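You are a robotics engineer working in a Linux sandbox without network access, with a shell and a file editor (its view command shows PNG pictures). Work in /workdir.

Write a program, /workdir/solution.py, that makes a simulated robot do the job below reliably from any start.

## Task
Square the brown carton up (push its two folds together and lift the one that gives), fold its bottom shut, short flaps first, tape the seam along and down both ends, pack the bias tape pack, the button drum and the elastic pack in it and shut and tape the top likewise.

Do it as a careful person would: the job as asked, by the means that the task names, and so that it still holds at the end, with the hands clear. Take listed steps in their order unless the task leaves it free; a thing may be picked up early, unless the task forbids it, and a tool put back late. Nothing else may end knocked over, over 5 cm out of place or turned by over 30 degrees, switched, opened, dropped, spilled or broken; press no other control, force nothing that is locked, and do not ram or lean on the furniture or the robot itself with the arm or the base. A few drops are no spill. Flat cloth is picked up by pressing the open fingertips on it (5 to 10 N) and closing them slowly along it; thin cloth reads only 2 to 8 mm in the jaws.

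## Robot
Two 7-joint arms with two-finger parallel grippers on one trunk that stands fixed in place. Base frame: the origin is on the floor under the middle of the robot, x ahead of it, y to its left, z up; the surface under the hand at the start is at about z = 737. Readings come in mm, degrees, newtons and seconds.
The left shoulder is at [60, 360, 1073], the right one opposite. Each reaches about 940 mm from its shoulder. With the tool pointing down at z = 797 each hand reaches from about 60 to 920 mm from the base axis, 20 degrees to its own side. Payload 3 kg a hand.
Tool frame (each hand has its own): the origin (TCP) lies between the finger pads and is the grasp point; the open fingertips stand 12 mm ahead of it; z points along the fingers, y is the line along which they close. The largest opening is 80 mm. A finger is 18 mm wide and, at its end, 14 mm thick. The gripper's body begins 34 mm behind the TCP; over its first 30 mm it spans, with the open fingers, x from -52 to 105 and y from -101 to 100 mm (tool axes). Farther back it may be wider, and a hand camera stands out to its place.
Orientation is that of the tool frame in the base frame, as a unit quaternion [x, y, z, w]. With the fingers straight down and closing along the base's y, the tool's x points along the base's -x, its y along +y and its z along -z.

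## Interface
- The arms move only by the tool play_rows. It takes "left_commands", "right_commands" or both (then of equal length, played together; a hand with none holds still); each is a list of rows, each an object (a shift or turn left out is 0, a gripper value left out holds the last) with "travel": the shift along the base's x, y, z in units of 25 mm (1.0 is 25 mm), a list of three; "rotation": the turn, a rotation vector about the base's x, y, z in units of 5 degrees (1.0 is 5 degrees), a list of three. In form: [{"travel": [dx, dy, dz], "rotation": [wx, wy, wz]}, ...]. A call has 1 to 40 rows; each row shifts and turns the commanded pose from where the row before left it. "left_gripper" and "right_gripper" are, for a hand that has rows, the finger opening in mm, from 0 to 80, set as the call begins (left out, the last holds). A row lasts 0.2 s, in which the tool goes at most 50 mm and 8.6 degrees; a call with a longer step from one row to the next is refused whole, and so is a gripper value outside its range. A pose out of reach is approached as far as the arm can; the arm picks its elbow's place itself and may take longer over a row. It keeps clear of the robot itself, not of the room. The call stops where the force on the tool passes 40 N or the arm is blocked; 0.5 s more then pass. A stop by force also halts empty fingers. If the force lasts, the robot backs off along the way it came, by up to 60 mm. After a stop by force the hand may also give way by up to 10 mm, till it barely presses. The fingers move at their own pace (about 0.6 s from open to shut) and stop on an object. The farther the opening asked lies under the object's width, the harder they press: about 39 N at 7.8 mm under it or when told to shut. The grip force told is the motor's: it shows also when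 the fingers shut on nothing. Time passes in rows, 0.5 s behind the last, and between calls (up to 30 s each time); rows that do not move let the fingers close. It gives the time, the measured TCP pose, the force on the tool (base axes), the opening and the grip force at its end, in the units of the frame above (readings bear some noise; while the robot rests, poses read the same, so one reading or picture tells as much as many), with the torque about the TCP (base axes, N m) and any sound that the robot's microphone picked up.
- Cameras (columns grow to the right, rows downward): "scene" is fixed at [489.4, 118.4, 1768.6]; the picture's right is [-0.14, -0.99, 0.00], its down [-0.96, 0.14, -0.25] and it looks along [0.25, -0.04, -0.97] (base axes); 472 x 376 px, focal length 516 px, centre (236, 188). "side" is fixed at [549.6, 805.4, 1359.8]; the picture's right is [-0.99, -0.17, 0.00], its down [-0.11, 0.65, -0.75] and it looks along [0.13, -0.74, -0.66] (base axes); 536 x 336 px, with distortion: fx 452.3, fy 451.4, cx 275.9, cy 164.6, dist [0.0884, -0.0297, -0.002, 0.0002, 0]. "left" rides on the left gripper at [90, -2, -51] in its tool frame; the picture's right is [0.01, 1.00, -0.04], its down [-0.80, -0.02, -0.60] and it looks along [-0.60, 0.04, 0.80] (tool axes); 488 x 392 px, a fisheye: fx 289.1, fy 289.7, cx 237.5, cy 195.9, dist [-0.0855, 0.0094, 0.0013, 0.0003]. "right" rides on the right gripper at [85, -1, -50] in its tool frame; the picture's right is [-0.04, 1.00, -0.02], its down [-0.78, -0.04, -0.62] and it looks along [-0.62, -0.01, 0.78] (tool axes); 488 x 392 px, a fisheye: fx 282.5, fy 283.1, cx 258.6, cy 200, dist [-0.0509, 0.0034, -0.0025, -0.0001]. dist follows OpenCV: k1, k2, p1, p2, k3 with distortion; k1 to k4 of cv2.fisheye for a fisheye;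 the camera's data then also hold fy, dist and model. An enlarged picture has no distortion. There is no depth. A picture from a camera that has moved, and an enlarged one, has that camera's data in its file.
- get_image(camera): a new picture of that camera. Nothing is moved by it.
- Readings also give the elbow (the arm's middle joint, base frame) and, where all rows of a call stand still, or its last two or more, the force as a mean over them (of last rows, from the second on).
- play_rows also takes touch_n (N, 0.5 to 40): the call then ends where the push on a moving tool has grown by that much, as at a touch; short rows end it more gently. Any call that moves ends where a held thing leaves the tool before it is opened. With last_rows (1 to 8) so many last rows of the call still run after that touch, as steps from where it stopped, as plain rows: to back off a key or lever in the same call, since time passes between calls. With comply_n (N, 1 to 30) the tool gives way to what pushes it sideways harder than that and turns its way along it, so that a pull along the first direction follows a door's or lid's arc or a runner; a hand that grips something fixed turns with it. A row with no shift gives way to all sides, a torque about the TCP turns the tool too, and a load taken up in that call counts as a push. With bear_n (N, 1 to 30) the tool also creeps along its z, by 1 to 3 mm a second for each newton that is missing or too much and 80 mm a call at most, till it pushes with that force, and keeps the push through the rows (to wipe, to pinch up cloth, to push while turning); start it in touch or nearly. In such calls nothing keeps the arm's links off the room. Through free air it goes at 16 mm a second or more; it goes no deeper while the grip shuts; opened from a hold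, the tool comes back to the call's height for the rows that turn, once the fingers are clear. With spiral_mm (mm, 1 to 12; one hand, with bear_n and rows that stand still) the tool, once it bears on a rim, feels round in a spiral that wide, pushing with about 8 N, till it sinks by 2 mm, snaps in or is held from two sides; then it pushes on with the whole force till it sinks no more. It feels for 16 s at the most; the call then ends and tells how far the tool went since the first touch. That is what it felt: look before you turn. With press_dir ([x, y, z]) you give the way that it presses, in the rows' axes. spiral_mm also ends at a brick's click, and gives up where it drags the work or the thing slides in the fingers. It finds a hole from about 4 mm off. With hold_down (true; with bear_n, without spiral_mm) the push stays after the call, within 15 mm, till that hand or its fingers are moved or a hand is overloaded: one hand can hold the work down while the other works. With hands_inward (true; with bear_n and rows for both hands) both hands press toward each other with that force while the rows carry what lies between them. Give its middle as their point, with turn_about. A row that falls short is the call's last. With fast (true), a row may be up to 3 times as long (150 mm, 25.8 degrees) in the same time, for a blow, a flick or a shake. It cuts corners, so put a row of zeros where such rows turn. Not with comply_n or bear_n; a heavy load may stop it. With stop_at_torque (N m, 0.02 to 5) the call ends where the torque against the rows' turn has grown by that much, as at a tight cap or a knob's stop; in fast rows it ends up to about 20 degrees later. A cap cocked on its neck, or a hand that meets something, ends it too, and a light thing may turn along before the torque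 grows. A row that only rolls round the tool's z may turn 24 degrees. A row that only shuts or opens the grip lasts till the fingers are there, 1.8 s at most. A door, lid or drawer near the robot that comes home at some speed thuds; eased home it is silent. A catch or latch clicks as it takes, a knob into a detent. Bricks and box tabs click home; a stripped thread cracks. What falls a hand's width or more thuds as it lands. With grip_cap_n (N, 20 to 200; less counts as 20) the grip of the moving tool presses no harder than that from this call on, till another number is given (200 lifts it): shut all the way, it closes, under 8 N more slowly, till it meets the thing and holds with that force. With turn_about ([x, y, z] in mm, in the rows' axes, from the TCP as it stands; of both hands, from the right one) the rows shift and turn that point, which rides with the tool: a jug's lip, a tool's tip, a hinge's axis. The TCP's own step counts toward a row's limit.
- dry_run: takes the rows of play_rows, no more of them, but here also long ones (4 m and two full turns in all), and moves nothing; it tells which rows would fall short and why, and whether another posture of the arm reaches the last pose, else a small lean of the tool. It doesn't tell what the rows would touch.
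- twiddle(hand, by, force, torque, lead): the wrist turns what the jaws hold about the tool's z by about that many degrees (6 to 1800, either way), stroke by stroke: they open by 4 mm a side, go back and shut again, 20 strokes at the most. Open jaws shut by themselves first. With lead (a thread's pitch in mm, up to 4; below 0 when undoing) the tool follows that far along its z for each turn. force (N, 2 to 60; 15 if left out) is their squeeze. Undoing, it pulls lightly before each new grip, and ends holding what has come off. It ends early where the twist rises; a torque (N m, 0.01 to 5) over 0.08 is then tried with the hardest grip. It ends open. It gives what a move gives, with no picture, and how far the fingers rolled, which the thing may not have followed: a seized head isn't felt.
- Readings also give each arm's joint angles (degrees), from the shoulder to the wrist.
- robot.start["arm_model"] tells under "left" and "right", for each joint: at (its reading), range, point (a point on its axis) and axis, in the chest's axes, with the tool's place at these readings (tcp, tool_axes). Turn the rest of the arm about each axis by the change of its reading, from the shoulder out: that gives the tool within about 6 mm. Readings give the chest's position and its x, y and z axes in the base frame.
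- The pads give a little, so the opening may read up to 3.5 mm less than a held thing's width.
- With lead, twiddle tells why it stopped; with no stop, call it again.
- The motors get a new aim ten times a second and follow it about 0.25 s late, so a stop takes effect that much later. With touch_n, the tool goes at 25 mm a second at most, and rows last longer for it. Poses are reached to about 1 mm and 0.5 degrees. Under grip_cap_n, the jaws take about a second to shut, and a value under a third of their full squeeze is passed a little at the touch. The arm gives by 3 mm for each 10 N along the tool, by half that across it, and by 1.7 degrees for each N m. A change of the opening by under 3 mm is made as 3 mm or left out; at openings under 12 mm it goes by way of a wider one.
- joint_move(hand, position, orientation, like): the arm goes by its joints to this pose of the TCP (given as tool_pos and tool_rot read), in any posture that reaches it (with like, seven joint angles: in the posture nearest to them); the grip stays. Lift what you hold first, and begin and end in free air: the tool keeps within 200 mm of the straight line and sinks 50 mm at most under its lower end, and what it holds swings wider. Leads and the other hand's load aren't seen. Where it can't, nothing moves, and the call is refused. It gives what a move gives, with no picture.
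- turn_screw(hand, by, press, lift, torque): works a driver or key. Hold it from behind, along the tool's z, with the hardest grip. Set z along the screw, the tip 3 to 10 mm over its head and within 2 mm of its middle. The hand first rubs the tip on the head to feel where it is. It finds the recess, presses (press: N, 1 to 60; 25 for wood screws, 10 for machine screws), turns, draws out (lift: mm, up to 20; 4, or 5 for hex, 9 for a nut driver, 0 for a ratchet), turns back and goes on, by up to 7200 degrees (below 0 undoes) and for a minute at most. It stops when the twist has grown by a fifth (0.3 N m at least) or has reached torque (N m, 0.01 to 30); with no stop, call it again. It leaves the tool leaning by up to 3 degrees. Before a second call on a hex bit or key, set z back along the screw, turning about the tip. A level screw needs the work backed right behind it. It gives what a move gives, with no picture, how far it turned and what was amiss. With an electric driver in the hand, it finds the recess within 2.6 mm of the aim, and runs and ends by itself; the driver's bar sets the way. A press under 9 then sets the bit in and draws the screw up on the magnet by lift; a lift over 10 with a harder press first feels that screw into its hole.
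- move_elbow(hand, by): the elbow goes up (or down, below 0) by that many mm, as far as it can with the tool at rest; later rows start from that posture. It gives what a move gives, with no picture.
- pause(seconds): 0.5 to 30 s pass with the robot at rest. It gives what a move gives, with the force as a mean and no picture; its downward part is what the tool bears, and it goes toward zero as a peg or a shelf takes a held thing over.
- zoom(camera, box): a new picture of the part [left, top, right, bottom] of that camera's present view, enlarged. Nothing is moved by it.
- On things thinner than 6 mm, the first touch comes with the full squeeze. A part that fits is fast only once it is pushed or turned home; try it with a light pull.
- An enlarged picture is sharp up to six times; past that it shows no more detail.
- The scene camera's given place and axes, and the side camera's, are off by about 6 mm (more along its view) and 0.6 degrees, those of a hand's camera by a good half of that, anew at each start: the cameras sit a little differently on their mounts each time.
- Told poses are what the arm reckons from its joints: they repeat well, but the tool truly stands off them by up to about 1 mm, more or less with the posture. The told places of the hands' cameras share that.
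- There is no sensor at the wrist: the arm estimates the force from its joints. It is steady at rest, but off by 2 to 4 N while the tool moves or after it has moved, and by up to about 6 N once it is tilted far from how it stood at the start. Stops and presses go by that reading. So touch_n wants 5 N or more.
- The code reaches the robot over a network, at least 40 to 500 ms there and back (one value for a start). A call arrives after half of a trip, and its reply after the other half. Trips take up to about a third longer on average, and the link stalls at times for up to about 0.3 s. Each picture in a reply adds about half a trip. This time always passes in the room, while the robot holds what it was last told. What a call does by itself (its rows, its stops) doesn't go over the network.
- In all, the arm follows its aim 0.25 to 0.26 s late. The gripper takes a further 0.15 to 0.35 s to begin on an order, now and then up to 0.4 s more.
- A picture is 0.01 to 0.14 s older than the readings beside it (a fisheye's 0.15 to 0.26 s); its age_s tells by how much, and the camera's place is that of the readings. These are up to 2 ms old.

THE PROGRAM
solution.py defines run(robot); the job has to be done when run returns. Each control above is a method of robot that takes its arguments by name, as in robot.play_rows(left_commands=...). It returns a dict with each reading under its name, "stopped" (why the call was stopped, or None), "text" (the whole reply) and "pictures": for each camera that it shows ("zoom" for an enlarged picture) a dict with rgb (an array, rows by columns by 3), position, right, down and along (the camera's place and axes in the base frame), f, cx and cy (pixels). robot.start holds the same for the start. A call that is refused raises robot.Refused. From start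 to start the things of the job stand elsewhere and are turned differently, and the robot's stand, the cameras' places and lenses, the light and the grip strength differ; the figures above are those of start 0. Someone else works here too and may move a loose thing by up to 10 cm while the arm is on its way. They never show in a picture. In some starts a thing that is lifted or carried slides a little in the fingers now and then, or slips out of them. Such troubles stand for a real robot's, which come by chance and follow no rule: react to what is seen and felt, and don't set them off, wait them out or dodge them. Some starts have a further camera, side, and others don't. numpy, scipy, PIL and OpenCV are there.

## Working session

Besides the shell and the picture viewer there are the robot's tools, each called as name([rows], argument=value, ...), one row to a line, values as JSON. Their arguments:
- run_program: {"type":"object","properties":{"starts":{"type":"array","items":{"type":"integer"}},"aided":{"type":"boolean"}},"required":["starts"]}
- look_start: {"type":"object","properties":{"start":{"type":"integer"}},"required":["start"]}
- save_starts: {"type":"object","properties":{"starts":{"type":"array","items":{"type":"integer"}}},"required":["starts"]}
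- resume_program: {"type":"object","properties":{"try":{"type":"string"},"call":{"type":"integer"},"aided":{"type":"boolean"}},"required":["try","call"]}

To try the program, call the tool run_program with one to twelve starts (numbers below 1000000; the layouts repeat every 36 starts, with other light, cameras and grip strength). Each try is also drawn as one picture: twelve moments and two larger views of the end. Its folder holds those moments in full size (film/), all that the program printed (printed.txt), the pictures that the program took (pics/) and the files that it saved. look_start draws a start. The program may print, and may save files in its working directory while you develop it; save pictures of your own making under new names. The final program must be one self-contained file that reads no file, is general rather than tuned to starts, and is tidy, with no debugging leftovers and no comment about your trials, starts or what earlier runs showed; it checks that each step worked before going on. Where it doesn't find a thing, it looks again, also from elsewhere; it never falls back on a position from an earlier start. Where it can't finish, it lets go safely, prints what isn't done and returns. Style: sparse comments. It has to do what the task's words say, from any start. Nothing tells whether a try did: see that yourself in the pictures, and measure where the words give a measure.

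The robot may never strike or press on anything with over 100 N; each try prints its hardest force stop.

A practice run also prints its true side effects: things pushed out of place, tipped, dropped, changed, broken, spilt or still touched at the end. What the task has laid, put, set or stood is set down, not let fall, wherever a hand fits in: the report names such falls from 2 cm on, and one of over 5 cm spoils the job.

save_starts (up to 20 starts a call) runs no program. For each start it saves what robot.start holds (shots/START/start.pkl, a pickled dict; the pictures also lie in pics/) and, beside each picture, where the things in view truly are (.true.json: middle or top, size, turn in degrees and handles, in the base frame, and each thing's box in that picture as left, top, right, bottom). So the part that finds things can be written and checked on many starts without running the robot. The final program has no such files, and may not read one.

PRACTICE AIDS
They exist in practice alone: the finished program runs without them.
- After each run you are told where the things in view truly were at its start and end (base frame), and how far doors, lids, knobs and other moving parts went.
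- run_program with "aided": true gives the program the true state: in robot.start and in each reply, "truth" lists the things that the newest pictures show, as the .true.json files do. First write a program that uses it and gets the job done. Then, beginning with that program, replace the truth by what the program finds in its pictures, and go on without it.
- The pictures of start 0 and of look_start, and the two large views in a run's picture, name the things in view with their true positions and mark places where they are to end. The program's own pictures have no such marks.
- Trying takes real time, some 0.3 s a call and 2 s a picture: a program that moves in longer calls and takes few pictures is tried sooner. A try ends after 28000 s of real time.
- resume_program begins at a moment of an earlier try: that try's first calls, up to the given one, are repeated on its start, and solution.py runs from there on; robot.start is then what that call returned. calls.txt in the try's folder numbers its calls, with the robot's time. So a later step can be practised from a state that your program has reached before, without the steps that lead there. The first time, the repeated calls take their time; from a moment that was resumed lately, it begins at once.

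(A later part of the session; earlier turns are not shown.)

```bash
cd /workdir && ls && wc -l src/* && cat build.py dev.py && cat src/10_math* src/20_view*
```

```text
__pycache__
build.py
dev.py
exp
k2.py
k3.py
k4.py
k5.py
k6.py
k7.py
kin.py
last.sh
lg.sh
lib.py
m.png
m2.png
mk.sh
mock.py
mont.py
mv.sh
pics
rect.py
runs
shots
solution.py
src
start0
t1.py
vt
   99 src/10_math.py
   89 src/20_view.py
  121 src/30_find.py
   93 src/35_carton.py
  130 src/40_rig.py
  247 src/50_job.py
  127 src/55_fold.py
   81 src/60_tape.py
   86 src/65_pack.py
   11 src/90_run.py
 1084 total
#!/usr/bin/env python3
"""build.py final | build.py dev [last] [run_dir step] [extra.py]"""
import sys,glob,py_compile,os,time
src='\n\n\n'.join(open(f).read().strip('\n') for f in sorted(glob.glob('/workdir/src/*.py')))+'\n'
src=src.replace('\n\n\n    def ','\n\n    def ')
a=sys.argv[1:]
if a[0]=='dev':
    ex=[x for x in a if x.endswith('.py')]; a=[x for x in a if x not in ex]
    last=int(a[1]) if len(a)>1 else 99; res=''
    if len(a)>2:
        f=glob.glob(f'/workdir/runs/{a[2]}*/state_{a[3]}_*.txt')[0]; res=open(f).read(); print('resume',f)
    src+=f"\nLAST={last}\nLETGO={os.environ.get('LETGO',0)}\nRESUME={res!r}\nTRACE={os.environ.get('TRACE','fit_flat fit_tube fit_box find_gun fit_goods fit_gun_in_hand see_tape').split()!r}\n"+open('/workdir/dev.py').read()+''.join(open(x).read() for x in ex)
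open('/workdir/solution.py','w').write(src); py_compile.compile('/workdir/solution.py',doraise=True); print(time.ctime())


# ---- development wrapper ----
import builtins, pickle, base64, zlib, sys, traceback, time
np.set_printoptions(precision=1, suppress=True, linewidth=200)
_log = open('log.txt', 'w'); _moves = open('moves.txt', 'w')
def _g(v, p='%.0f'): return ','.join(p % x for x in v)
class Spy:
    def __init__(s, robot, n=0):
        s.r = robot; s.start = robot.start; s.Refused = robot.Refused; s.n = n; s.T = {}; s.t = 0; s.take(robot.start); s.rig = None
    def take(s, r):
        s.fresh = set(); s.t = r.get('time_s', s.t)
        for t in r.get('truth') or []: s.T[t['name']] = t; s.fresh.add(t['name'])
    def ang(s, n):
        n = 'brown carton ' + n
        return '%.0f' % s.T[n]['now'] if n in s.fresh else '?'
    def truth(s):
        if not s.fresh: return ''
        o = 'W%s B[%s] T[%s]' % (s.ang('left wall') if s.ang('left wall') != '?' else s.ang('right wall'), *[' '.join(s.ang('%s %s flap' % (a, e)) for a in ('left', 'right', 'front', 'back')) for e in ('bottom', 'top')])
        c = s.T['brown carton'] if 'brown carton' in s.fresh else None
        if c:
            a = c['yaw']
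            if c['tilt'] < 30: o += ' flat %s y%.0f t%.0f' % (_g(vec(*c['centre']) + 75 * vec(cos(a), sin(a), 0)), a, c['tilt'])
            elif 'brown carton back wall' in s.fresh: o += ' box %s y%.0f t%.0f' % (_g((vec(*c['centre']) + s.T['brown carton back wall']['centre']) / 2), a, c['tilt'])
            else: o += ' front %s y%.0f t%.0f' % (_g(c['centre']), a, c['tilt'])
        return o
    def things(s):
        return ' | '.join('%s %s y%.0f t%.0f' % (n.split()[-2], _g(s.T[n]['centre']), s.T[n]['yaw'], s.T[n]['tilt']) for n in ('red tape gun', *GOODS) if n in s.fresh)
    def __getattr__(s, name):
        def call(**k):
            f = sys._getframe(1)
            while f and not (isinstance(f.f_locals.get('self'), Job) and f.f_code.co_name not in ('insist', 'travel')): f = f.f_back
            where = f.f_code.co_name if f else ''
            try: r = getattr(s.r, name)(**k)
            except s.Refused as e:
                print('REFUSED', where, name, e); raise
            s.n += 1; s.take(r)
            if 'left_tool_pos' in r:
                hs = ' '.join('%s %s F%s w%.0f' % (h[0].upper(), _g(r[h + '_tool_pos']), _g(r[h + '_wrist_force']), r[h + '_grip_width']) for h in HANDS)
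                extra = ' | '.join(l for l in r['text'].split('\n') if not l.startswith(('left_', 'right_', 'left joints', 'right joints', 'time_s', 'chest', 'stops so far', 'hardest', 'truth')))
                extra = extra.replace('the force on the tool changed by as much as was asked', 'touch').split('; the commanded')[0].split('(the readings')[0]
                if name != 'pause': builtins.print(s.n, where, hs, s.truth(), extra, '#', *[_g(r[h + '_joint angles']) for h in HANDS], '#', s.things(), file=_moves, flush=True)
                if extra and name != 'pause' and not extra.rstrip().endswith(('touch', 'rip', 'snap')) and 'mean' not in extra: print('>>', where, extra)
            else: builtins.print(s.n, where, name, k.get('camera'), file=_moves, flush=True)
            return {k: v for k, v in r.items() if k != 'truth'}
        return call
def print(*a): builtins.print('[%d %.0fs]' % (_spy.n, _spy.t), *a, file=_log, flush=True)
def _show(x):
    if isinstance(x, Frame): return '(%s)' % _g(x.state, '%.1f')
    if isinstance(x, (tuple, list)): return ' '.join(map(_show, x))
    if isinstance(x, float): return '%.2f' % x
    return str(x).replace('\n', '')
def _trace(name):
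    f = globals()[name]
    def g(*a, **k):
        r = f(*a, **k); print('  ', name, *[x for x in a if isinstance(x, str)], _show(r), '~', _spy.things() if 'g' in name.split('_')[1][0] else _spy.truth()); return r
    globals()[name] = g
for _n in TRACE:
    if _n in globals(): _trace(_n)
def _pack(x):
    if isinstance(x, (Frame, Bench, Arm, Rig, Job)): return ('@' + type(x).__name__, {k: _pack(v) for k, v in x.__dict__.items() if k not in ('robot', 'now')})
    if isinstance(x, dict): return {k: _pack(v) for k, v in x.items()}
    if isinstance(x, (list, tuple)): return type(x)(_pack(v) for v in x)
    if isinstance(x, View): return None
    if isinstance(x, np.ndarray) and x.size > 9999: return x.round().astype(np.float32)
    return x
def _unpack(x):
    if isinstance(x, tuple) and len(x) == 2 and isinstance(x[0], str) and x[0][:1] == '@':
        o = object.__new__(globals()[x[0][1:]]); o.__dict__.update(_unpack(x[1])); return o
    if isinstance(x, dict): return {k: _unpack(v) for k, v in x.items()}
    if isinstance(x, (list, tuple)): return type(x)(_unpack(v) for v in x)
    return x
def run(robot):
    global _spy
    if RESUME:
        first, n, state = pickle.loads(zlib.decompress(base64.b64decode(RESUME)))
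        _spy = Spy(robot, n); old = _unpack(state); now = robot.start if 'left_tool_pos' in robot.start else _spy.pause(seconds=0.5)
        init = Rig.__init__; Rig.__init__ = lambda s, r: None; job = Job(_spy); job.__dict__.update(old.__dict__); job.rig.robot = _spy; job.rig.now = now
        for h in HANDS:
            if norm(job.rig.aims[h][0] - job.rig.pose(h)[0]) > 12: print('DIVERGED', h, job.rig.aims[h][0], job.rig.pose(h)[0]); job.rig.aims[h] = job.rig.pose(h)
    else:
        first = 0; _spy = Spy(robot); job = Job(_spy)
    t0 = time.time()
    for i, (name, step) in list(enumerate(job.steps()))[first:LAST]:
        try: step()
        except Exception as e:
            print('FAILED', i, name, repr(e), _spy.truth(), ' < '.join('%s:%d' % (f.name, f.lineno) for f in traceback.extract_tb(e.__traceback__)[:0:-1]))
            for c in ('scene', 'left', 'right'): _spy.get_image(camera=c)
            if LETGO: job.let_go()
            return
        print('done', i, name, _spy.truth(), _show([job.lay_at, job.fold_at, job.tape_at]) if i == 0 else '')
        open('state_%d_%d.txt' % (i + 1, _spy.n), 'w').write(base64.b64encode(zlib.compress(pickle.dumps((i + 1, _spy.n, _pack(job))))).decode())
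    if 'extra' in globals(): extra(job)
    print('END real %.0f s' % (time.time() - t0))
"""Erect a flat carton, tape its bottom, pack three things in it and tape its top."""
import itertools

import cv2
import numpy as np
from scipy import ndimage, optimize
from scipy.spatial.transform import Rotation

HANDS = ('left', 'right')
X, Y, Z = np.eye(3)


class Failed(Exception):
    """A step did not work."""


class Slipped(Failed):
    """What a hand held has left it."""


def vec(*a):
    return np.array(a, float)


def norm(v):
    return float(np.linalg.norm(v))


def unit(v):
    v = np.asarray(v, float)
    return v / (np.linalg.norm(v, axis=-1, keepdims=True) + 1e-12)


def cos(deg):
    return np.cos(np.radians(deg))


def sin(deg):
    return np.sin(np.radians(deg))


def wrap(deg, period=360):
    return (deg + period / 2) % period - period / 2


def rot(axis, deg):
    x, y, z = unit(axis)
    k = np.array([[0, -z, y], [z, 0, -x], [-y, x, 0]])
    return np.eye(3) + sin(deg) * k + (1 - cos(deg)) * k @ k


def rotvec(m):
    return np.degrees(Rotation.from_matrix(m).as_rotvec())


def aim(z, x):
    """Tool orientation with the fingers along z and the camera's side toward x."""
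    z = unit(z)
    x = unit(x - z * (x @ z))
    return np.column_stack([x, np.cross(z, x), z])


def down(yaw):
    return rot(Z, yaw) @ aim(-Z, -X)


def ramp(a, lo, hi):
    return np.clip((a - lo) / (hi - lo), 0, 1)


def block(xs, ys, zs):
    return np.array(list(itertools.product(xs, ys, zs)), float)


def disc(x, y, radius, zs, n=20):
    return np.array([(x + radius * cos(a), y + radius * sin(a), z) for a in np.arange(n) * 360 / n for z in zs])


class Frame:
    """A place and a turn about the vertical; u and v are its level axes."""

    def __init__(self, x, y, yaw, z):
        self.origin, self.yaw, self.axes = vec(x, y, z), float(yaw), rot(Z, yaw)
        self.u, self.v = self.axes[:, 0], self.axes[:, 1]
        self.state = vec(x, y, yaw, z)

    def __call__(self, u, v, w):
        return self.place(vec(u, v, w))

    def at(self, z):
        return Frame(*self.state[:3], z)

    def place(self, points):
        return points @ self.axes.T + self.origin

    def local(self, points):
        return (points - self.origin) @ self.axes


class View:
    """One picture with its camera's geometry and its colours freed of the camera's cast."""

    def __init__(self, pic, tone=None):
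        self.pic = pic
        self.eye = vec(*pic['position'])
        self.axes = np.array([pic[k] for k in ('right', 'down', 'along')], float)
        rgb = cv2.GaussianBlur(np.asarray(pic['rgb'], np.float32), (0, 0), 0.7) + 8
        hue = np.log(rgb[..., :2] / rgb[..., 1:])
        self.tone = tone or self.find_tone(rgb, hue)
        white, gain = self.tone
        a, b = np.moveaxis((hue - white) * gain, -1, 0)
        light = rgb.mean(2)
        self.maps = {
            'light': np.minimum(light / light.mean(), 1.2),
            'dark': ramp(light / light.mean(), 0.75, 0.3),
            'table': ramp(-a, 0.04, 0.12) * ramp(b, 0.0, 0.06),
            'card': ramp(a, -0.16, 0.06) * ramp(b, 0.12, 0.24) * ramp(a, 0.5, 0.35),
            'red': ramp(a - 0.6 * np.abs(b - 0.1), 0.1, 0.4),
            'teal': ramp(-a - 1.5 * np.abs(b + 0.03), -0.02, 0.2),
            'purple': ramp(a - 1.5 * b, 0.05, 0.35) * ramp(-b, -0.03, 0.06) * ramp(a, -0.05, 0.03),
            'orange': ramp(a, 0.11, 0.3) * ramp(b, 0.15, 0.35),
        }
        for kind in ('teal', 'purple', 'orange'):
            self.maps[kind] = cv2.morphologyEx(self.maps[kind], cv2.MORPH_CLOSE, np.ones((7, 7)))

    @staticmethod
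    def find_tone(rgb, hue):
        def mode(values, guess, radius):
            for k in (2.5, 1.5, 1, 1):
                near = values[np.linalg.norm(values - guess, axis=1) < radius * k]
                guess = np.median(near, 0) if len(near) > 50 else guess
            return guess

        low = rgb.min(2)
        white = mode(hue[(low > np.percentile(low, 90)) & (rgb.max(2) < 258)], vec(0, 0.03), 0.07)
        green = mode(hue.reshape(-1, 2) - white, vec(-0.24, 0.2), 0.09)
        return white, np.clip(0.27 / norm(green), 0.75, 1.3)

    def pixels(self, points):
        c = self.pic
        x, y, z = np.moveaxis((points - self.eye) @ self.axes.T, -1, 0)
        r = np.hypot(x, y) + 1e-9
        k = list(c.get('dist', ())) + [0] * 5
        if c.get('model') == 'fisheye':
            t = np.minimum(np.arctan2(r, z), 1.6)
            bent = t * (1 + k[0] * t**2 + k[1] * t**4 + k[2] * t**6 + k[3] * t**8)
        else:
            t = np.minimum(r / np.maximum(z, 1e-6), 1.2)
            bent = t * (1 + k[0] * t**2 + k[1] * t**4)
        return c['cx'] + c['f'] * bent * x / r, c['cy'] + c.get('fy', c['f']) * bent * y / r

    def read(self, kind, points):
        """A colour map's values where these points show; nan outside the picture."""
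        col, row = self.pixels(points)
        return ndimage.map_coordinates(self.maps[kind], [row - 0.5, col - 0.5], order=1, cval=np.nan)

    def outline(self, corners):
        """The ends of the edges that bound a convex solid in this picture."""
        rays = corners - self.eye
        basis = aim(rays.mean(0), self.axes[0])
        seen = rays @ basis
        hull = cv2.convexHull((1000 * seen[:, :2] / np.maximum(seen[:, 2:], 1)).astype(np.float32), returnPoints=False)
        return corners[hull[:, 0]], corners[np.roll(hull[:, 0], -1)]

    def contrast(self, kind, a, b, width):
        """How much more of a colour lies just inside these edges than just outside."""
        if not len(a):
            return 0.0
        n = max(2, 72 // len(a))
        on = a[:, None] + (b - a)[:, None] * ((np.arange(n) + 0.5) / n)[:, None]
        span = np.cross(unit(b - self.eye), unit(a - self.eye))
        out = unit(span)[:, None, None] * (width * vec(0.2, 0.5, 1))[:, None]
        inner, outer = self.read(kind, np.array([on[:, :, None] - out, on[:, :, None] + out]))
        return float(np.average(np.nan_to_num(inner - outer).mean((1, 2)), weights=np.linalg.norm(span, axis=1) + 1e-9))


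def climb(score, start, scales, widths):
    """Maximise score(state, width), coarse to fine; entries with a scale of zero stay."""
    state = vec(*start)
    moves = np.array([m for m in np.diag(vec(*scales)) if m.any()])
    simplex = np.vstack([np.zeros(len(moves)), 0.5 * np.eye(len(moves))])
    for width in widths:
        best = optimize.minimize(lambda x: -score(state + width * x @ moves, width), simplex[0], method='Nelder-Mead',
                                 options={'initial_simplex': simplex, 'xatol': 0.04, 'fatol': 1, 'maxfev': 300})
        state = state + width * best.x @ moves
    return state, -best.fun
```

```bash
cd /workdir && cat src/30_find* src/35_carton*
```

```text
def camera_shift(shots):
    """How far a hand's camera sits from its told place (tool axes), judged by its dark finger pads."""
    def score(shift, width):
        total = 0
        for view, pos, turn, opening in shots:
            lines = [vec((8.3, 1.5, 11), (8.3, 9.3, 11), (8.3, 9.3, -4.1), (-5, 9.3, -4.1)) + Y * opening / 2]
            lines.append(lines[0][::-1] * vec(1, -1, 1))
            lines = (np.array(lines) - shift) @ turn.T + pos
            total += view.contrast('dark', lines[:, :-1].reshape(-1, 3), lines[:, 1:].reshape(-1, 3), width)
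        return total

    steps = range(-9, 10, 3)
    return climb(score, max(block([0], steps, steps), key=lambda s: score(s, 3)), (2, 1, 1), (3, 1.5))[0]


def fit_solids(views, kind, solids, start, scales, widths):
    """Fit the outlines of solids(state) to a colour; gives the state and the mean contrast."""
    def score(state, width):
        return np.mean([v.contrast(kind, *v.outline(s), width) for s in solids(state) for v in views])

    return climb(score, start, scales, widths)


CELL = 4
PLAN = np.stack(np.meshgrid(np.arange(160, 1060, CELL), np.arange(-640, 860, CELL), [0.0], indexing='ij'), -1)[:, :, 0]


def from_above(views, kind, z):
    """A colour as each view shows it on the level z; nan where the view has nothing."""
    return np.array([v.read(kind, PLAN + Z * z) for v in views], np.float32)


def blend(maps):
    return np.nansum(maps, 0) / np.maximum(np.isfinite(maps).sum(0), 1).astype(np.float32)


def search(inside, outside, distance, reach, rim, yaws):
    """The place and turn at which a shape, given by its signed distance, best fits two plan maps."""
    steps = np.arange(-reach // CELL, reach // CELL + 1) * CELL
    found = []
    for yaw in yaws:
        d = distance(*(block(steps, steps, [0]) @ rot(Z, yaw)).T[:2]).reshape(len(steps), -1)
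        core, ring = np.float32(d < 0), np.float32((d > CELL) & (d < rim))
        fit = cv2.filter2D(inside, -1, core / core.sum(), borderType=cv2.BORDER_CONSTANT)
        fit *= cv2.filter2D(outside, -1, ring / ring.sum(), borderType=cv2.BORDER_CONSTANT)
        at = np.unravel_index(fit.argmax(), fit.shape)
        found.append((fit[at], *PLAN[at][:2], yaw))
    return max(found)


FLAT = block((-183.5, 183.5), (-126.5, 126.5), (0, 11))


def fit_flat(views, guess, rough=False):
    state, quality = fit_solids(views, 'card', lambda s: [Frame(*s).place(FLAT)], guess.state,
                                (1, 1, 0.3, rough), (24, 12) if rough else (24, 10, 5))
    return Frame(*state) if quality > 0.25 else None


def find_flat(views, z):
    """The flat carton, with u toward the fold that gives."""
    card, table = (blend(from_above(views, kind, z + 8)) for kind in ('card', 'table'))
    quality, *state = search(card, table, lambda u, v: np.maximum(abs(u) - 187, abs(v) - 127), 260, 30, range(0, 180, 6))
    flat = fit_flat(views, Frame(*state, z), True) if quality > 0.3 else None
    if flat is None:
        return None

    def slots(side):
        across = block(side * np.arange(22, 53), [-115, -100, -85, -70, 70, 85, 100, 115], [9]).reshape(31, 8, 3)
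        light = np.array([v.read('light', flat.place(across)) for v in views])
        return np.nansum(np.median(light, 1) - light.min(1))

    return flat if slots(-1) > slots(1) else Frame(*(flat.state + vec(0, 0, 180, 0)))


GUN_HANDLE = block((-111, 18), (-10.5, 10.5), (14, 44))
GUN_HUB = disc(76, 26, 37, [57])
GUN_ROLLER = vec(183, -32.5, 29)


def find_gun(views, z):
    """The tape gun: the origin lies under the grip on its handle, u points to its head."""
    red = blend(from_above(views, 'red', z + 44))
    quality, *state = search(red, 1 - red, lambda u, v: np.minimum(np.maximum(abs(u + 49) - 63, abs(v) - 12),
                                                                  np.hypot(u - 76, v - 26) - 37), 160, 30, range(-180, 180, 6))
    state, contrast = fit_solids(views, 'red', lambda s: [Frame(*s).place(GUN_HANDLE), Frame(*s).place(GUN_HUB)],
                                 (*state, z), (1, 1, 0.5, 0), (12, 6, 3))
    return Frame(*state) if quality > 0.35 and contrast > 0.3 else None


GOODS = {
    'bias tape pack': ('teal', block((-35, 35), (-22.5, 22.5), (0, 30))),
    'button drum': ('purple', disc(0, 0, 24.5, (0, 32))),
    'elastic pack': ('orange', block((-30, 30), (-20, 20), (0, 28))),
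}


def spot_goods(views, name, z, near=None, within=200):
    """The rough place of one of the goods, by its colour."""
    colour = blend(from_above(views, GOODS[name][0], z + 30))
    region = 1 if near is None else np.float32(np.linalg.norm((PLAN - near)[..., :2], axis=2) < within)
    quality, x, y, _ = search(colour * region, (1 - colour)**2, lambda u, v: np.interp(np.hypot(u, v), (0, 26, 55, 99), (-9, 0, CELL, 48)),
                              84, 30, [0])
    return vec(x, y, z) if quality > 0.12 else None


def fit_goods(views, name, spot):
    """The foot and the turn of one of the goods, and its size against the usual one."""
    kind, shape = GOODS[name]
    around = np.nanmean(views[-1].read('table', spot + disc(0, 0, 55, [0], 36)))
    foot = spot[2] + (0 if around > 0.75 else 11)

    def fit(state, free_size, widths):
        return fit_solids(views, kind, lambda s: [Frame(*s[:3], foot).place(shape * (1 + 0.08 * np.tanh(s[3])))],
                          state, (1, 1, 3 * (len(shape) == 8), 0.3 * free_size), widths)

    state, _ = max((fit((*spot[:2], yaw, 0), False, (12, 6)) for yaw in range(0, 180, 45)), key=lambda f: f[1])
    state, quality = fit(state, True, (5, 3))
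    return (Frame(*state[:3], foot), 1 + 0.08 * np.tanh(state[3])) if quality > 0.25 else None


def tube(angle):
    """The corners of the carton lying on a long wall, opened by this angle, in the flat carton's frame."""
    low = block((-183.5 - 5 * sin(angle), 33.5 + 5 * sin(angle)), (-126.5, 126.5), (0, 7))
    return np.vstack([low, low + 150 * vec(cos(angle), 0, sin(angle))])


def fit_tube(views, guess):
    """The frame of the lying carton and how far it is open."""
    state, quality = max((fit_solids(views, 'card', lambda s: [Frame(*s[:4]).place(tube(np.clip(s[4], 0, 130)))],
                                     (*guess.state, angle), (1, 1, 0.3, 0, 0.6), (30, 14, 6, 4))
                          for angle in (10, 75)), key=lambda f: f[1])
    return (Frame(*state[:4]), state[4]) if quality > 0.25 else (None, 0)


def fit_box(views, guess, table, spread=24):
    """The frame of the standing carton, from its foot and its upright edges, and how far it is out of square."""
    height = guess.origin[2] - table
    shape = block((-113.5, 113.5), (-78.5, 78.5), (-height, 0))

    def score(state, width):
        corners = Frame(*state[:4]).place(shape + np.outer(shape[:, 1], (sin(state[4]), cos(state[4]) - 1, 0)))
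        total = 0
        for view in views:
            a, b = view.outline(corners)
            low = np.minimum(a[:, 2], b[:, 2]) < table + 1
            total += view.contrast('card', a[low], b[low], width)
        return total / len(views)

    steps, turns = np.arange(-spread, spread + 1, 24), np.arange(-spread // 3, spread // 3 + 1, 8)
    starts = [vec(*guess.state, 0) + vec(*shift, 0, 0) for shift in block(steps, steps, turns)]
    state, _ = climb(score, max(starts, key=lambda s: score(s, 26)), (1, 1, 0.4, 0, 0), (20,))
    state, quality = climb(score, state, (1, 1, 0.4, 0, 0.6), (10, 5, 3))
    return (Frame(*state[:4]), state[4]) if quality > 0.3 else (None, 0)


def patch(u0, u1, v0, v1):
    return block(np.linspace(u0, u1, int((u1 - u0) / 25) + 2), np.linspace(v0, v1, int((v1 - v0) / 25) + 2), [0])


class Bench:
    """The table's near edge and the room between the things on it; the carton counts as room."""

    def __init__(self, views, flat, gun):
        free = np.nan_to_num(from_above(views, 'table', flat.origin[2])).max(0) > 0.5
        free |= (abs(flat.local(PLAN))[..., :2] < (194, 136)).all(-1)
        free = ndimage.median_filter(free, 9)
        ys = np.flatnonzero(abs(PLAN[0, :, 1] - 100) < 340)[::6]
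        x, y = PLAN[free[:, ys].argmax(0), ys, :2].T
        self.slope = np.median((x[10:] - x[:-10]) / (y[10:] - y[:-10]))
        self.edge = np.median(x - self.slope * y)
        free |= self.inset(PLAN) < 30
        free &= ~(abs(gun.local(PLAN) - X * 40)[..., :2] < (158, 22)).all(-1)
        self.gaps = CELL * (ndimage.distance_transform_edt(free) - ndimage.distance_transform_edt(~free))

    def inset(self, points):
        return points[..., 0] - self.edge - self.slope * points[..., 1]

    def room(self, points):
        cells = np.moveaxis((points - PLAN[0, 0])[..., :2] / CELL, -1, 0)
        return ndimage.map_coordinates(self.gaps, cells, order=1, mode='nearest')

    def crowding(self, points, margin):
        return (np.maximum(margin - self.room(points), 0)**2).sum(-1)

    def spot(self, footprint, wish, xs, ys, yaws, inset):
        """The place nearest to the wish at which a footprint has room."""
        def cost(frame):
            off = (frame.state - wish.state) * vec(1, 1, 4, 0)
            return self.crowding(frame.place(footprint), 20) + off @ off / 30 + 50 * max(inset - self.inset(frame.origin), 0)**2

        return min((Frame(*s, wish.origin[2]) for s in block(xs, ys, yaws)), key=cost)

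    def route(self, flat, goal):
        """Frames through which the flat carton can slide to the goal."""
        a, b = flat.state, goal.state.copy()
        b[2] = a[2] + wrap(b[2] - a[2])
        rim = patch(-187, 187, -127, 127)
        rim = rim[(abs(rim[:, :2]) > (186, 126)).any(1)]

        def path(x, y, early, late):
            vias = [vec(x, y, a[2] + (b[2] - a[2]) * k, a[3]) for k in (early, late)]
            return [Frame(*s) for p, q in zip([a, *vias], [*vias, b]) for s in np.linspace(p, q, 7)[1:]]

        def cost(frames):
            places = np.array([f.place(rim) for f in [flat, *frames]])
            overhang = np.maximum(85 - self.inset(np.array([f.origin for f in frames])), 0)
            return self.crowding(places, 20).sum() / 5 + 5 * overhang @ overhang + np.linalg.norm(np.diff(places, axis=0), axis=2).mean(1).sum()

        vias = block(np.arange(-45, 140, 30) + b[0], np.arange(-90, 91, 30) + (a[1] + b[1]) / 2, [0])[:, :2]
        direct = path(*(a + b)[:2] / 2, 0.5, 0.5)
        return min([direct] + [path(*via, *turns) for via in vias for turns in ((0, 1), (0.5, 0.5), (0, 0.5))], key=cost)
```

```bash
cd /workdir && cat src/40_rig* src/50_job*
```

```text
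class Arm:
    """The kinematics of one arm."""

    def __init__(self, model, chest):
        self.at, self.axes, self.points = vec(*model['at']), unit(model['axis']), np.array(model['point']) + chest
        self.tcp, self.turn = vec(*model['tcp']) + chest, np.array(model['tool_axes']).T
        self.low, self.high = np.array(model['range']).T
        self.shoulder = self.points[0]

    def forward(self, joints):
        turn, shift, axes, points = np.eye(3), np.zeros(3), [], []
        for axis, point, angle in zip(self.axes, self.points, joints - self.at):
            axes.append(turn @ axis)
            points.append(turn @ point + shift)
            turn = turn @ rot(axis, angle)
            shift = points[-1] - turn @ point
        return turn @ self.tcp + shift, turn @ self.turn, np.array(axes), np.array(points)

    def posture(self, pose, roll=-45):
        """Joint angles with the elbow up that give a pose, and their least distance from the joints' ends."""
        joints = vec(10, 20, 0, 110, 0, 60, roll)
        for _ in range(60):
            pos, turn, axes, points = self.forward(joints)
            error = np.r_[(pose[0] - pos) / 300, np.radians(rotvec(pose[1] @ turn.T))]
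            jacobian = np.vstack([np.cross(axes, pos - points).T / 300, axes.T])
            inverse = jacobian.T @ np.linalg.inv(jacobian @ jacobian.T + 1e-4 * np.eye(6))
            upright = -0.5 * np.radians(joints[2]) * np.eye(7)[2]
            step = np.degrees(inverse @ (error - jacobian @ upright) + upright)
            joints = joints + step * min(1, 15 / (abs(step).max() + 1e-9))
            joints[:6] = np.clip(joints, self.low, self.high)[:6]
            if abs(step).max() < 0.1:
                break
        middle = (self.low[6] + self.high[6]) / 2
        joints[6] = middle + wrap(joints[6] - middle)
        margin = min(*(joints - self.low), *(self.high - joints), joints[3] - 30)
        return joints, margin if norm(error) < 0.01 else -300 * norm(error)


class Rig:
    """Both arms and the cameras. A pose is a pair of a position and an orientation matrix."""

    def __init__(self, robot):
        self.robot, self.now, self.heard, self.settled = robot, robot.start, '', True
        self.arms = {h: Arm(robot.start['arm_model'][h], vec(*robot.start['chest position'])) for h in HANDS}
        self.aims = {h: self.pose(h) for h in HANDS}
        self.tones, self.shifts = {}, {}

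    def pose(self, hand):
        return vec(*self.now[hand + '_tool_pos']), Rotation.from_quat(self.now[hand + '_tool_rot']).as_matrix()

    def force(self, hand):
        return vec(*self.now[hand + '_wrist_force'])

    def width(self, hand):
        return self.now[hand + '_grip_width']

    def go(self, left=(), right=(), step=45, turn=8, still=0, opening=None, **options):
        """Lead the hands through their poses in step; tells whether a touch that was asked for ended it."""
        paths = {h: path for h, path in zip(HANDS, (left, right)) if path}
        rows = {h: [] for h in paths}
        for i in range(max(map(len, paths.values()))):
            goals = {h: path[min(i, len(path) - 1)] for h, path in paths.items()}
            moves = {h: (p - self.aims[h][0], rotvec(r @ self.aims[h][1].T)) for h, (p, r) in goals.items()}
            n = int(max(max(norm(a) / step, norm(b) / turn) for a, b in moves.values())) + 1
            for h, (a, b) in moves.items():
                rows[h] += [{'travel': (a / n / 25).tolist(), 'rotation': (b / n / 5).tolist()}] * n
            self.aims.update(goals)
        rows = {h: r + [{'travel': [0, 0, 0]}] * still for h, r in rows.items()}
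        grips = {} if opening is None else {h + '_gripper': float(np.clip(opening, 0, 80)) for h in paths}
        for i in range(0, max(map(len, rows.values())), 40):
            self.now = self.robot.play_rows(**{h + '_commands': r[i:i + 40] for h, r in rows.items()}, **grips, **options)
            self.heard += ' '.join(line for line in self.now['text'].split('\n') if 'heard' in line)
            self.settled, grips = still > 1, {}
            if self.now['stopped']:
                self.aims.update({h: self.pose(h) for h in paths})
                if 'left the tool' in self.now['text']:
                    raise Slipped(self.now['stopped'])
                if 'touch_n' in options:
                    return True
                raise Failed(self.now['stopped'])
        if 'out of reach' in self.now['text'] and any(norm(self.pose(h)[0] - self.aims[h][0]) > 6 for h in paths):
            self.aims.update({h: self.pose(h) for h in paths})
            raise Failed('a pose is out of reach')
        return False

    def move(self, hand, *poses, **options):
        return self.go(**{hand: poses}, **options)

    def both(self, *pairs, **options):
        return self.go(*zip(*pairs), **options)

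    def nudge(self, hand, shift, **options):
        return self.move(hand, shifted(self.aims[hand], shift), **options)

    def grip(self, hand, opening, **options):
        self.move(hand, self.aims[hand], opening=opening, still=5, **options)
        return self.width(hand)

    def swing(self, hand, pose):
        """Go through free air by the joints, which also unwinds the wrist and raises the elbow."""
        joints, _ = self.arms[hand].posture(pose)
        self.now = self.robot.joint_move(hand=hand, position=pose[0].tolist(), like=joints.tolist(),
                                         orientation=Rotation.from_matrix(pose[1]).as_quat().tolist())
        self.aims[hand], self.settled = self.pose(hand), False
        if self.now['stopped']:
            raise Failed(self.now['stopped'])

    def look(self, camera):
        if not self.settled:
            self.now, self.settled = self.robot.pause(seconds=0.5), True
        view = View(self.robot.get_image(camera=camera)['pictures'][camera], self.tones.get(camera))
        self.tones[camera] = view.tone
        if camera in self.shifts:
            view.eye += self.pose(camera)[1] @ self.shifts[camera]
        return view


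def shifted(pose, shift):
    return pose[0] + shift, pose[1]


def touching(point, normal, turn, opening=0, side=None):
    """The pose in which the fingertips, or only the one toward side, meet a plane at this point."""
    spans = (-opening / 2 - 13.5, opening / 2 + 13.5) if side is None else np.sign(turn[:, 1] @ side) * (opening / 2 + vec(0, 13.5))
    tips = block((-9, 9), spans, [12]) @ turn.T
    gaps = tips @ normal - (tips @ normal).min()
    lead = np.average(tips - np.outer(gaps, normal), 0, np.exp(-gaps))
    return point - lead, turn


TIP = 12.4
RIM_UPSIDE_DOWN, RIM_UPRIGHT = 173, 99.5
PACK_LEAN = 8
PLACES = {'bias tape pack': (-27, 8), 'button drum': (39, 8), 'elastic pack': (-24, 38)}


class Job:
    """The carton's frame has u along its seam, to the right or away, and its origin level with the upper flaps' creases."""

    def __init__(self, robot):
        self.rig = Rig(robot)
        self.table, self.flat, self.opened, self.box, self.gun = 740.0, None, 0, None, None
        self.hold, self.goods = None, {}
        self.bench, self.lay_at, self.fold_at, self.tape_at = None, None, None, None

    def steps(self):
        return [
            ('find the carton and the tape gun', self.survey),
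            ('slide the carton into reach', self.slide),
            ('square the carton up', self.square),
            ('stand it upside down', self.stand_up),
            ('fold the short bottom flaps', lambda: self.fold_short_flaps(0)),
            ('fold the long bottom flaps', self.fold_long_flaps),
            ('tape the bottom', self.tape),
            ('turn the carton over', self.turn_over),
            ('open it wide', self.open_wide),
            *((f'pack the {name}', lambda name=name: self.pack(name)) for name in GOODS),
            ('fold the short top flaps', lambda: self.fold_short_flaps(-66)),
            ('fold the long top flaps', self.fold_long_flaps),
            ('tape the top', self.tape),
        ]

    def retry(self, action, times=3):
        for _ in range(times - 1):
            try:
                return action()
            except Failed as trouble:
                print('Trying again:', trouble)
                self.lift_hands()
        return action()

    def lift_hands(self, height=300, hands=HANDS):
        rig = self.rig
        rig.go(**{h: [shifted(rig.aims[h], Z * max(self.table + height - rig.aims[h][0][2], 0))] for h in hands}, step=25)

    def within_reach(self, hand, point, reach=750):
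        out = (point - self.rig.arms[hand].shoulder) * (1, 1, 0)
        return point - unit(out) * max(norm(out) - reach, 0)

    def travel(self, pair):
        """Bring both hands to these poses, by the joints where they have far to turn."""
        rig = self.rig
        if all(norm(rotvec(pose[1] @ rig.aims[h][1].T)) < 95 for h, pose in zip(HANDS, pair)):
            rig.both(pair)
        else:
            for hand, pose in zip(HANDS, pair):
                rig.swing(hand, pose)

    def watch(self, middle, half, height, yaw=0):
        """Look at a place from its left and from its right."""
        at = Frame(*middle[:2], yaw, self.table)
        self.travel([(self.within_reach(h, at(0, s * half, height)), down(yaw - s * 90)) for h, s in zip(HANDS, (1, -1))])
        return [self.rig.look(h) for h in HANDS]

    def overview(self, n=0):
        x, y, yaw = ((430, 0, 25), (480, 110, 40), (480, -110, 10))[n % 3]
        self.travel([(vec(x, y + 520, 1120), down(-yaw)), (vec(x, y - 330, 1120), down(yaw))])
        return [self.rig.look(camera) for camera in ('left', 'right', 'scene')]

    def survey(self):
        rig = self.rig
        shots = {h: [(View(rig.now['pictures'][h]), *rig.pose(h), rig.width(h))] for h in HANDS}
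        for hand, view in zip(HANDS, self.overview()):
            rig.shifts[hand] = camera_shift(shots[hand] + [(view, *rig.pose(hand), rig.width(hand))])
        self.map_bench()

    def map_bench(self):
        for n in range(3):
            views = self.overview(n)
            self.flat = find_flat(views, self.table)
            self.table = self.flat.origin[2] if self.flat and not self.bench else self.table
            self.gun = find_gun(views[:1], self.table) or find_gun(views[2:], self.table)
            if self.flat and self.gun:
                break
        else:
            raise Failed('the tape gun is not in sight' if self.flat else 'the carton is not in sight')
        by_hands, by_scene = fit_flat(views[:2], self.flat), fit_flat(views[2:], self.flat)
        if by_hands and by_scene:
            self.flat = by_hands
            views[2].eye += by_hands.origin - by_scene.origin
        self.bench = bench = Bench(views, self.flat, self.gun)
        self.tape_at = bench.spot(np.vstack([patch(-130, 222, -110, 110), patch(-110, 110, -160, 260)]), Frame(560, 110, 10, self.table),
                                  range(530, 571, 10), range(20, 211, 10), [10], 130)
        lane = self.tape_at.origin[1]
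        self.fold_at = bench.spot(np.vstack([patch(-135, 135, -90, 135), patch(-235, 235, 20, 70)]), Frame(470, lane, -90, self.table),
                                  range(400, 521, 10), np.arange(-40, 41, 10) + lane, [-90], 100)
        self.lay_at = bench.spot(np.vstack([patch(-215, 215, -130, 130), patch(-345, 345, -30, 30), patch(-280, -215, -105, 105)]),
                                 Frame(490, 60, -90, self.table), range(380, 541, 15), range(-60, 181, 15), (-96, -90, -84), 100)

    def see_flat(self):
        for _ in range(4):
            if self.opened < 10:
                found = fit_flat(self.watch(self.flat.origin, 170, 170), self.flat)
            else:
                found, self.opened = fit_tube(self.watch(self.flat(-60, 0, 0), 230, 280), self.flat)
            if found is None:
                self.map_bench()
                continue
            moved, self.flat = norm(found.origin - self.flat.origin), found
            if moved < 30:
                return
        raise Failed('the flat carton is not in sight')

    def feel(self, hand, depth):
        """Lower a hand until its fingertips touch; gives the height of what they touch."""
        if not self.rig.nudge(hand, -depth * Z, step=2, touch_n=7):
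            raise Failed('the fingers met nothing')
        return self.rig.pose(hand)[0][2] - TIP

    def slide(self, within=20):
        for _ in range(7):
            self.see_flat()
            if self.opened > 40 or norm((self.flat.origin - self.lay_at.origin)[:2]) + abs(wrap(self.flat.yaw - self.lay_at.yaw)) * 2 < within:
                return
            route = self.bench.route(self.flat, self.lay_at)
            whole = abs(route[-1].yaw - self.flat.yaw)
            share = whole / np.ceil(whole / 62 + 1e-6)
            self.drag([self.flat] + [f for f in route if abs(f.yaw - self.flat.yaw) < share + 1])
        raise Failed('the carton does not slide')

    def drag(self, frames):
        """Slide the flat carton through these frames under a fingertip of each hand."""
        rig = self.rig
        spots = block(range(-160, 161, 20), range(-105, 106, 35), [0])
        tracks = np.array([f.place(spots) for f in frames])
        strain = [np.maximum(np.linalg.norm((tracks - rig.arms[h].shoulder)[..., :2], axis=2).max(0) - 755, 0)
                  + np.maximum(25 - self.bench.inset(tracks).min(0), 0) for h in HANDS]
        apart = (tracks[:, :, None, 1] - tracks[:, None, :, 1]).min(0)
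        cost = (20 * (strain[0][:, None] + strain[1] + np.maximum(225 - apart, 0))
                + np.linalg.norm(spots[:, None] + spots, axis=2) + np.linalg.norm(spots[:, None] - spots, axis=2) / 2)
        pair = spots[list(np.unravel_index(cost.argmin(), cost.shape))]
        middle = (frames[0].yaw + frames[-1].yaw) / 2

        def poses(frame, heights):
            return [(vec(*frame.place(p)[:2], z), down(frame.yaw - middle - s * 90)) for p, z, s in zip(pair, heights, (1, -1))]

        rig.both(poses(frames[0], [self.table + 110] * 2), poses(frames[0], [self.table + 38] * 2), opening=0, step=25, still=1)
        tops = vec(*(self.feel(h, 36) for h in HANDS))
        self.table = tops.mean() - 10.5
        rig.both(poses(frames[0], tops + TIP - 3.5), step=2)
        self.flat = frames[-1].at(self.table)
        try:
            rig.both(*(poses(f, tops + TIP - 3.5) for f in frames[1:]), step=18, turn=5)
        except Failed as trouble:
            print('Sliding stopped:', trouble)
        self.lift_hands(110)

    def square(self):
        for _ in range(4):
            try:
                self.open_tube()
            except Failed as trouble:
                print('Squaring stopped:', trouble)
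                self.rig.nudge('right', self.flat.u * 70 + Z * 10, step=10)
            self.lift_hands(260)
            self.opened = 75
            self.slide(within=35)
            if self.opened > 60:
                return
        raise Failed('the carton does not stay open')

    def open_tube(self):
        """Push the folds together, lift the one that gives, then bend the creases past square so that they stay."""
        rig, flat = self.rig, self.flat
        stop, lever = down(flat.yaw), down(flat.yaw + 180)
        rig.both(*(((flat(-207, 0, w), stop), (flat(207, 0, w), lever)) for w in (110, 30)), opening=40, step=25, still=1)
        level = self.feel('left', 28)
        if abs(level - self.table) > 5.5:
            raise Failed('a finger came down on the carton')
        self.table = level
        self.flat = flat = flat.at(level)

        def arc(angle):
            return flat(44 + 150 * cos(angle), 0, 10 + 150 * sin(angle)), lever

        def fork(angle, press=0, out=0, back=0):
            lean = 45 + 0.45 * max(angle - 60, 0)
            lower = 8 + 150 * sin(angle) - press - 28 * cos(lean)
            under = (4 + 150 * sin(angle) - 4 * cos(angle) - lower) * cos(max(angle, lean)) / sin(max(angle, lean))
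            axis, across = (flat.u * cos(a) + Z * sin(a) for a in (lean, lean + 90))
            return flat(32 + 150 * cos(angle) + 4 * sin(angle) - under + out, 0, lower) + 14 * across + (12 + back) * axis, aim(-axis, -flat.v)

        rig.both(((flat(-207, 0, 13.5), stop), (flat(207, 0, 14), lever)), step=5)
        rig.both(((flat(-197, 0, 13.5), stop), (flat(197, 0, 14), lever)), ((flat(-186, 0, 13.5), stop), (flat(186, 0, 17.5), lever)), step=3)
        if (rig.force('right') - rig.force('left')) @ flat.u < 18:
            raise Failed('the folds are not between the fingers')
        rig.move('right', *((flat(184 - w * w / 300, 0, 17.5 + w), lever) for w in (4, 12, 20, 30, 40)), step=3)
        rig.move('left', (flat(-193, 0, 13.5), stop))
        rig.move('right', arc(20), arc(30), arc(45), step=8)
        rig.move('left', (flat(-200, 0, 15.5), rot(flat.v, -25) @ stop))
        rig.move('right', *map(arc, (60, 75, 60, 45, 35, 25)), shifted(arc(25), flat.u * 30), step=10)
        rig.move('right', (flat(230, 0, 160), lever), fork(21, -50, 12, 60), opening=28)
        rig.move('right', fork(21, 0, 12, 30), step=25)
        self.insist('right', fork(21, 0, 12), fork(21), fork(38), fork(55))
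        rig.move('left', (flat(-199, 0, 21), rot(flat.v, -30) @ stop))
        self.insist('right', fork(70, 3), fork(82, 5))
        rig.move('left', *(shifted(rig.aims['left'], flat.u * u + Z * w) for u, w in ((-15, 10), (-20, 70), (-70, 210))), step=25)
        self.insist('right', fork(92, 5), fork(105, 5), fork(118, 4), fork(132, 3), fork(118, -3), fork(100, -8, 5), fork(75, -30, 20))

    def insist(self, hand, *poses):
        """Go on where a fold slipping from between the fingertips ends a move."""
        for pose in poses:
            try:
                self.rig.move(hand, pose, step=9)
            except Slipped:
                self.rig.move(hand, pose, step=9)

    def see_box(self, guess, lane):
        """Find the standing carton near a guess; gives how far it is out of square."""
        for half, height, spread in ((235, 300, 24), (300, 380, 120)):
            found, skew = fit_box(self.watch(guess.origin, half, height, lane), guess, self.table, spread)
            if found:
                self.box = found
                return skew
        raise Failed('the carton is not where it was set')

    def stand_up(self):
        rig, flat = self.rig, self.flat
        middle, goal = flat(-75 + 116 * cos(self.opened) / sin(self.opened), 0, 120), self.fold_at.at(self.table)

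        def clamp(point, gap, roll, u):
            return [(point + s * u * (124 + gap), aim(-s * u, rot(-u, roll - 12) @ Z)) for s in (-1, 1)]

        self.travel(clamp(middle + Z * 160, 70, 0, flat.u))
        rig.both(clamp(middle + Z * 70, 30, 0, flat.u), clamp(middle, 20, 0, flat.u), opening=40, step=25)
        self.squeeze(clamp(middle, -3, 0, flat.u))
        rig.both(clamp(middle + Z * 90, -3, 0, flat.u), *(clamp(goal(0, 44, w), -3, 90, goal.u) for w in (210, 140)), step=15)
        rig.both(clamp(goal(0, 44, 126), -3, 90, goal.u), step=3)
        rig.both(clamp(goal(0, 44, 127), 25, 90, goal.u), step=8)
        rig.both(clamp(goal(0, 44, 200), 30, 70, goal.u), clamp(goal(0, 44, 320), 100, 0, goal.u))
        self.see_box(goal.at(self.table + RIM_UPSIDE_DOWN), 0)

    def squeeze(self, pair):
        self.rig.both(pair, step=4)
        if (self.rig.force('left') - self.rig.force('right')) @ unit(pair[0][0] - pair[1][0]) < 10:
            raise Failed('the carton is not between the hands')
```

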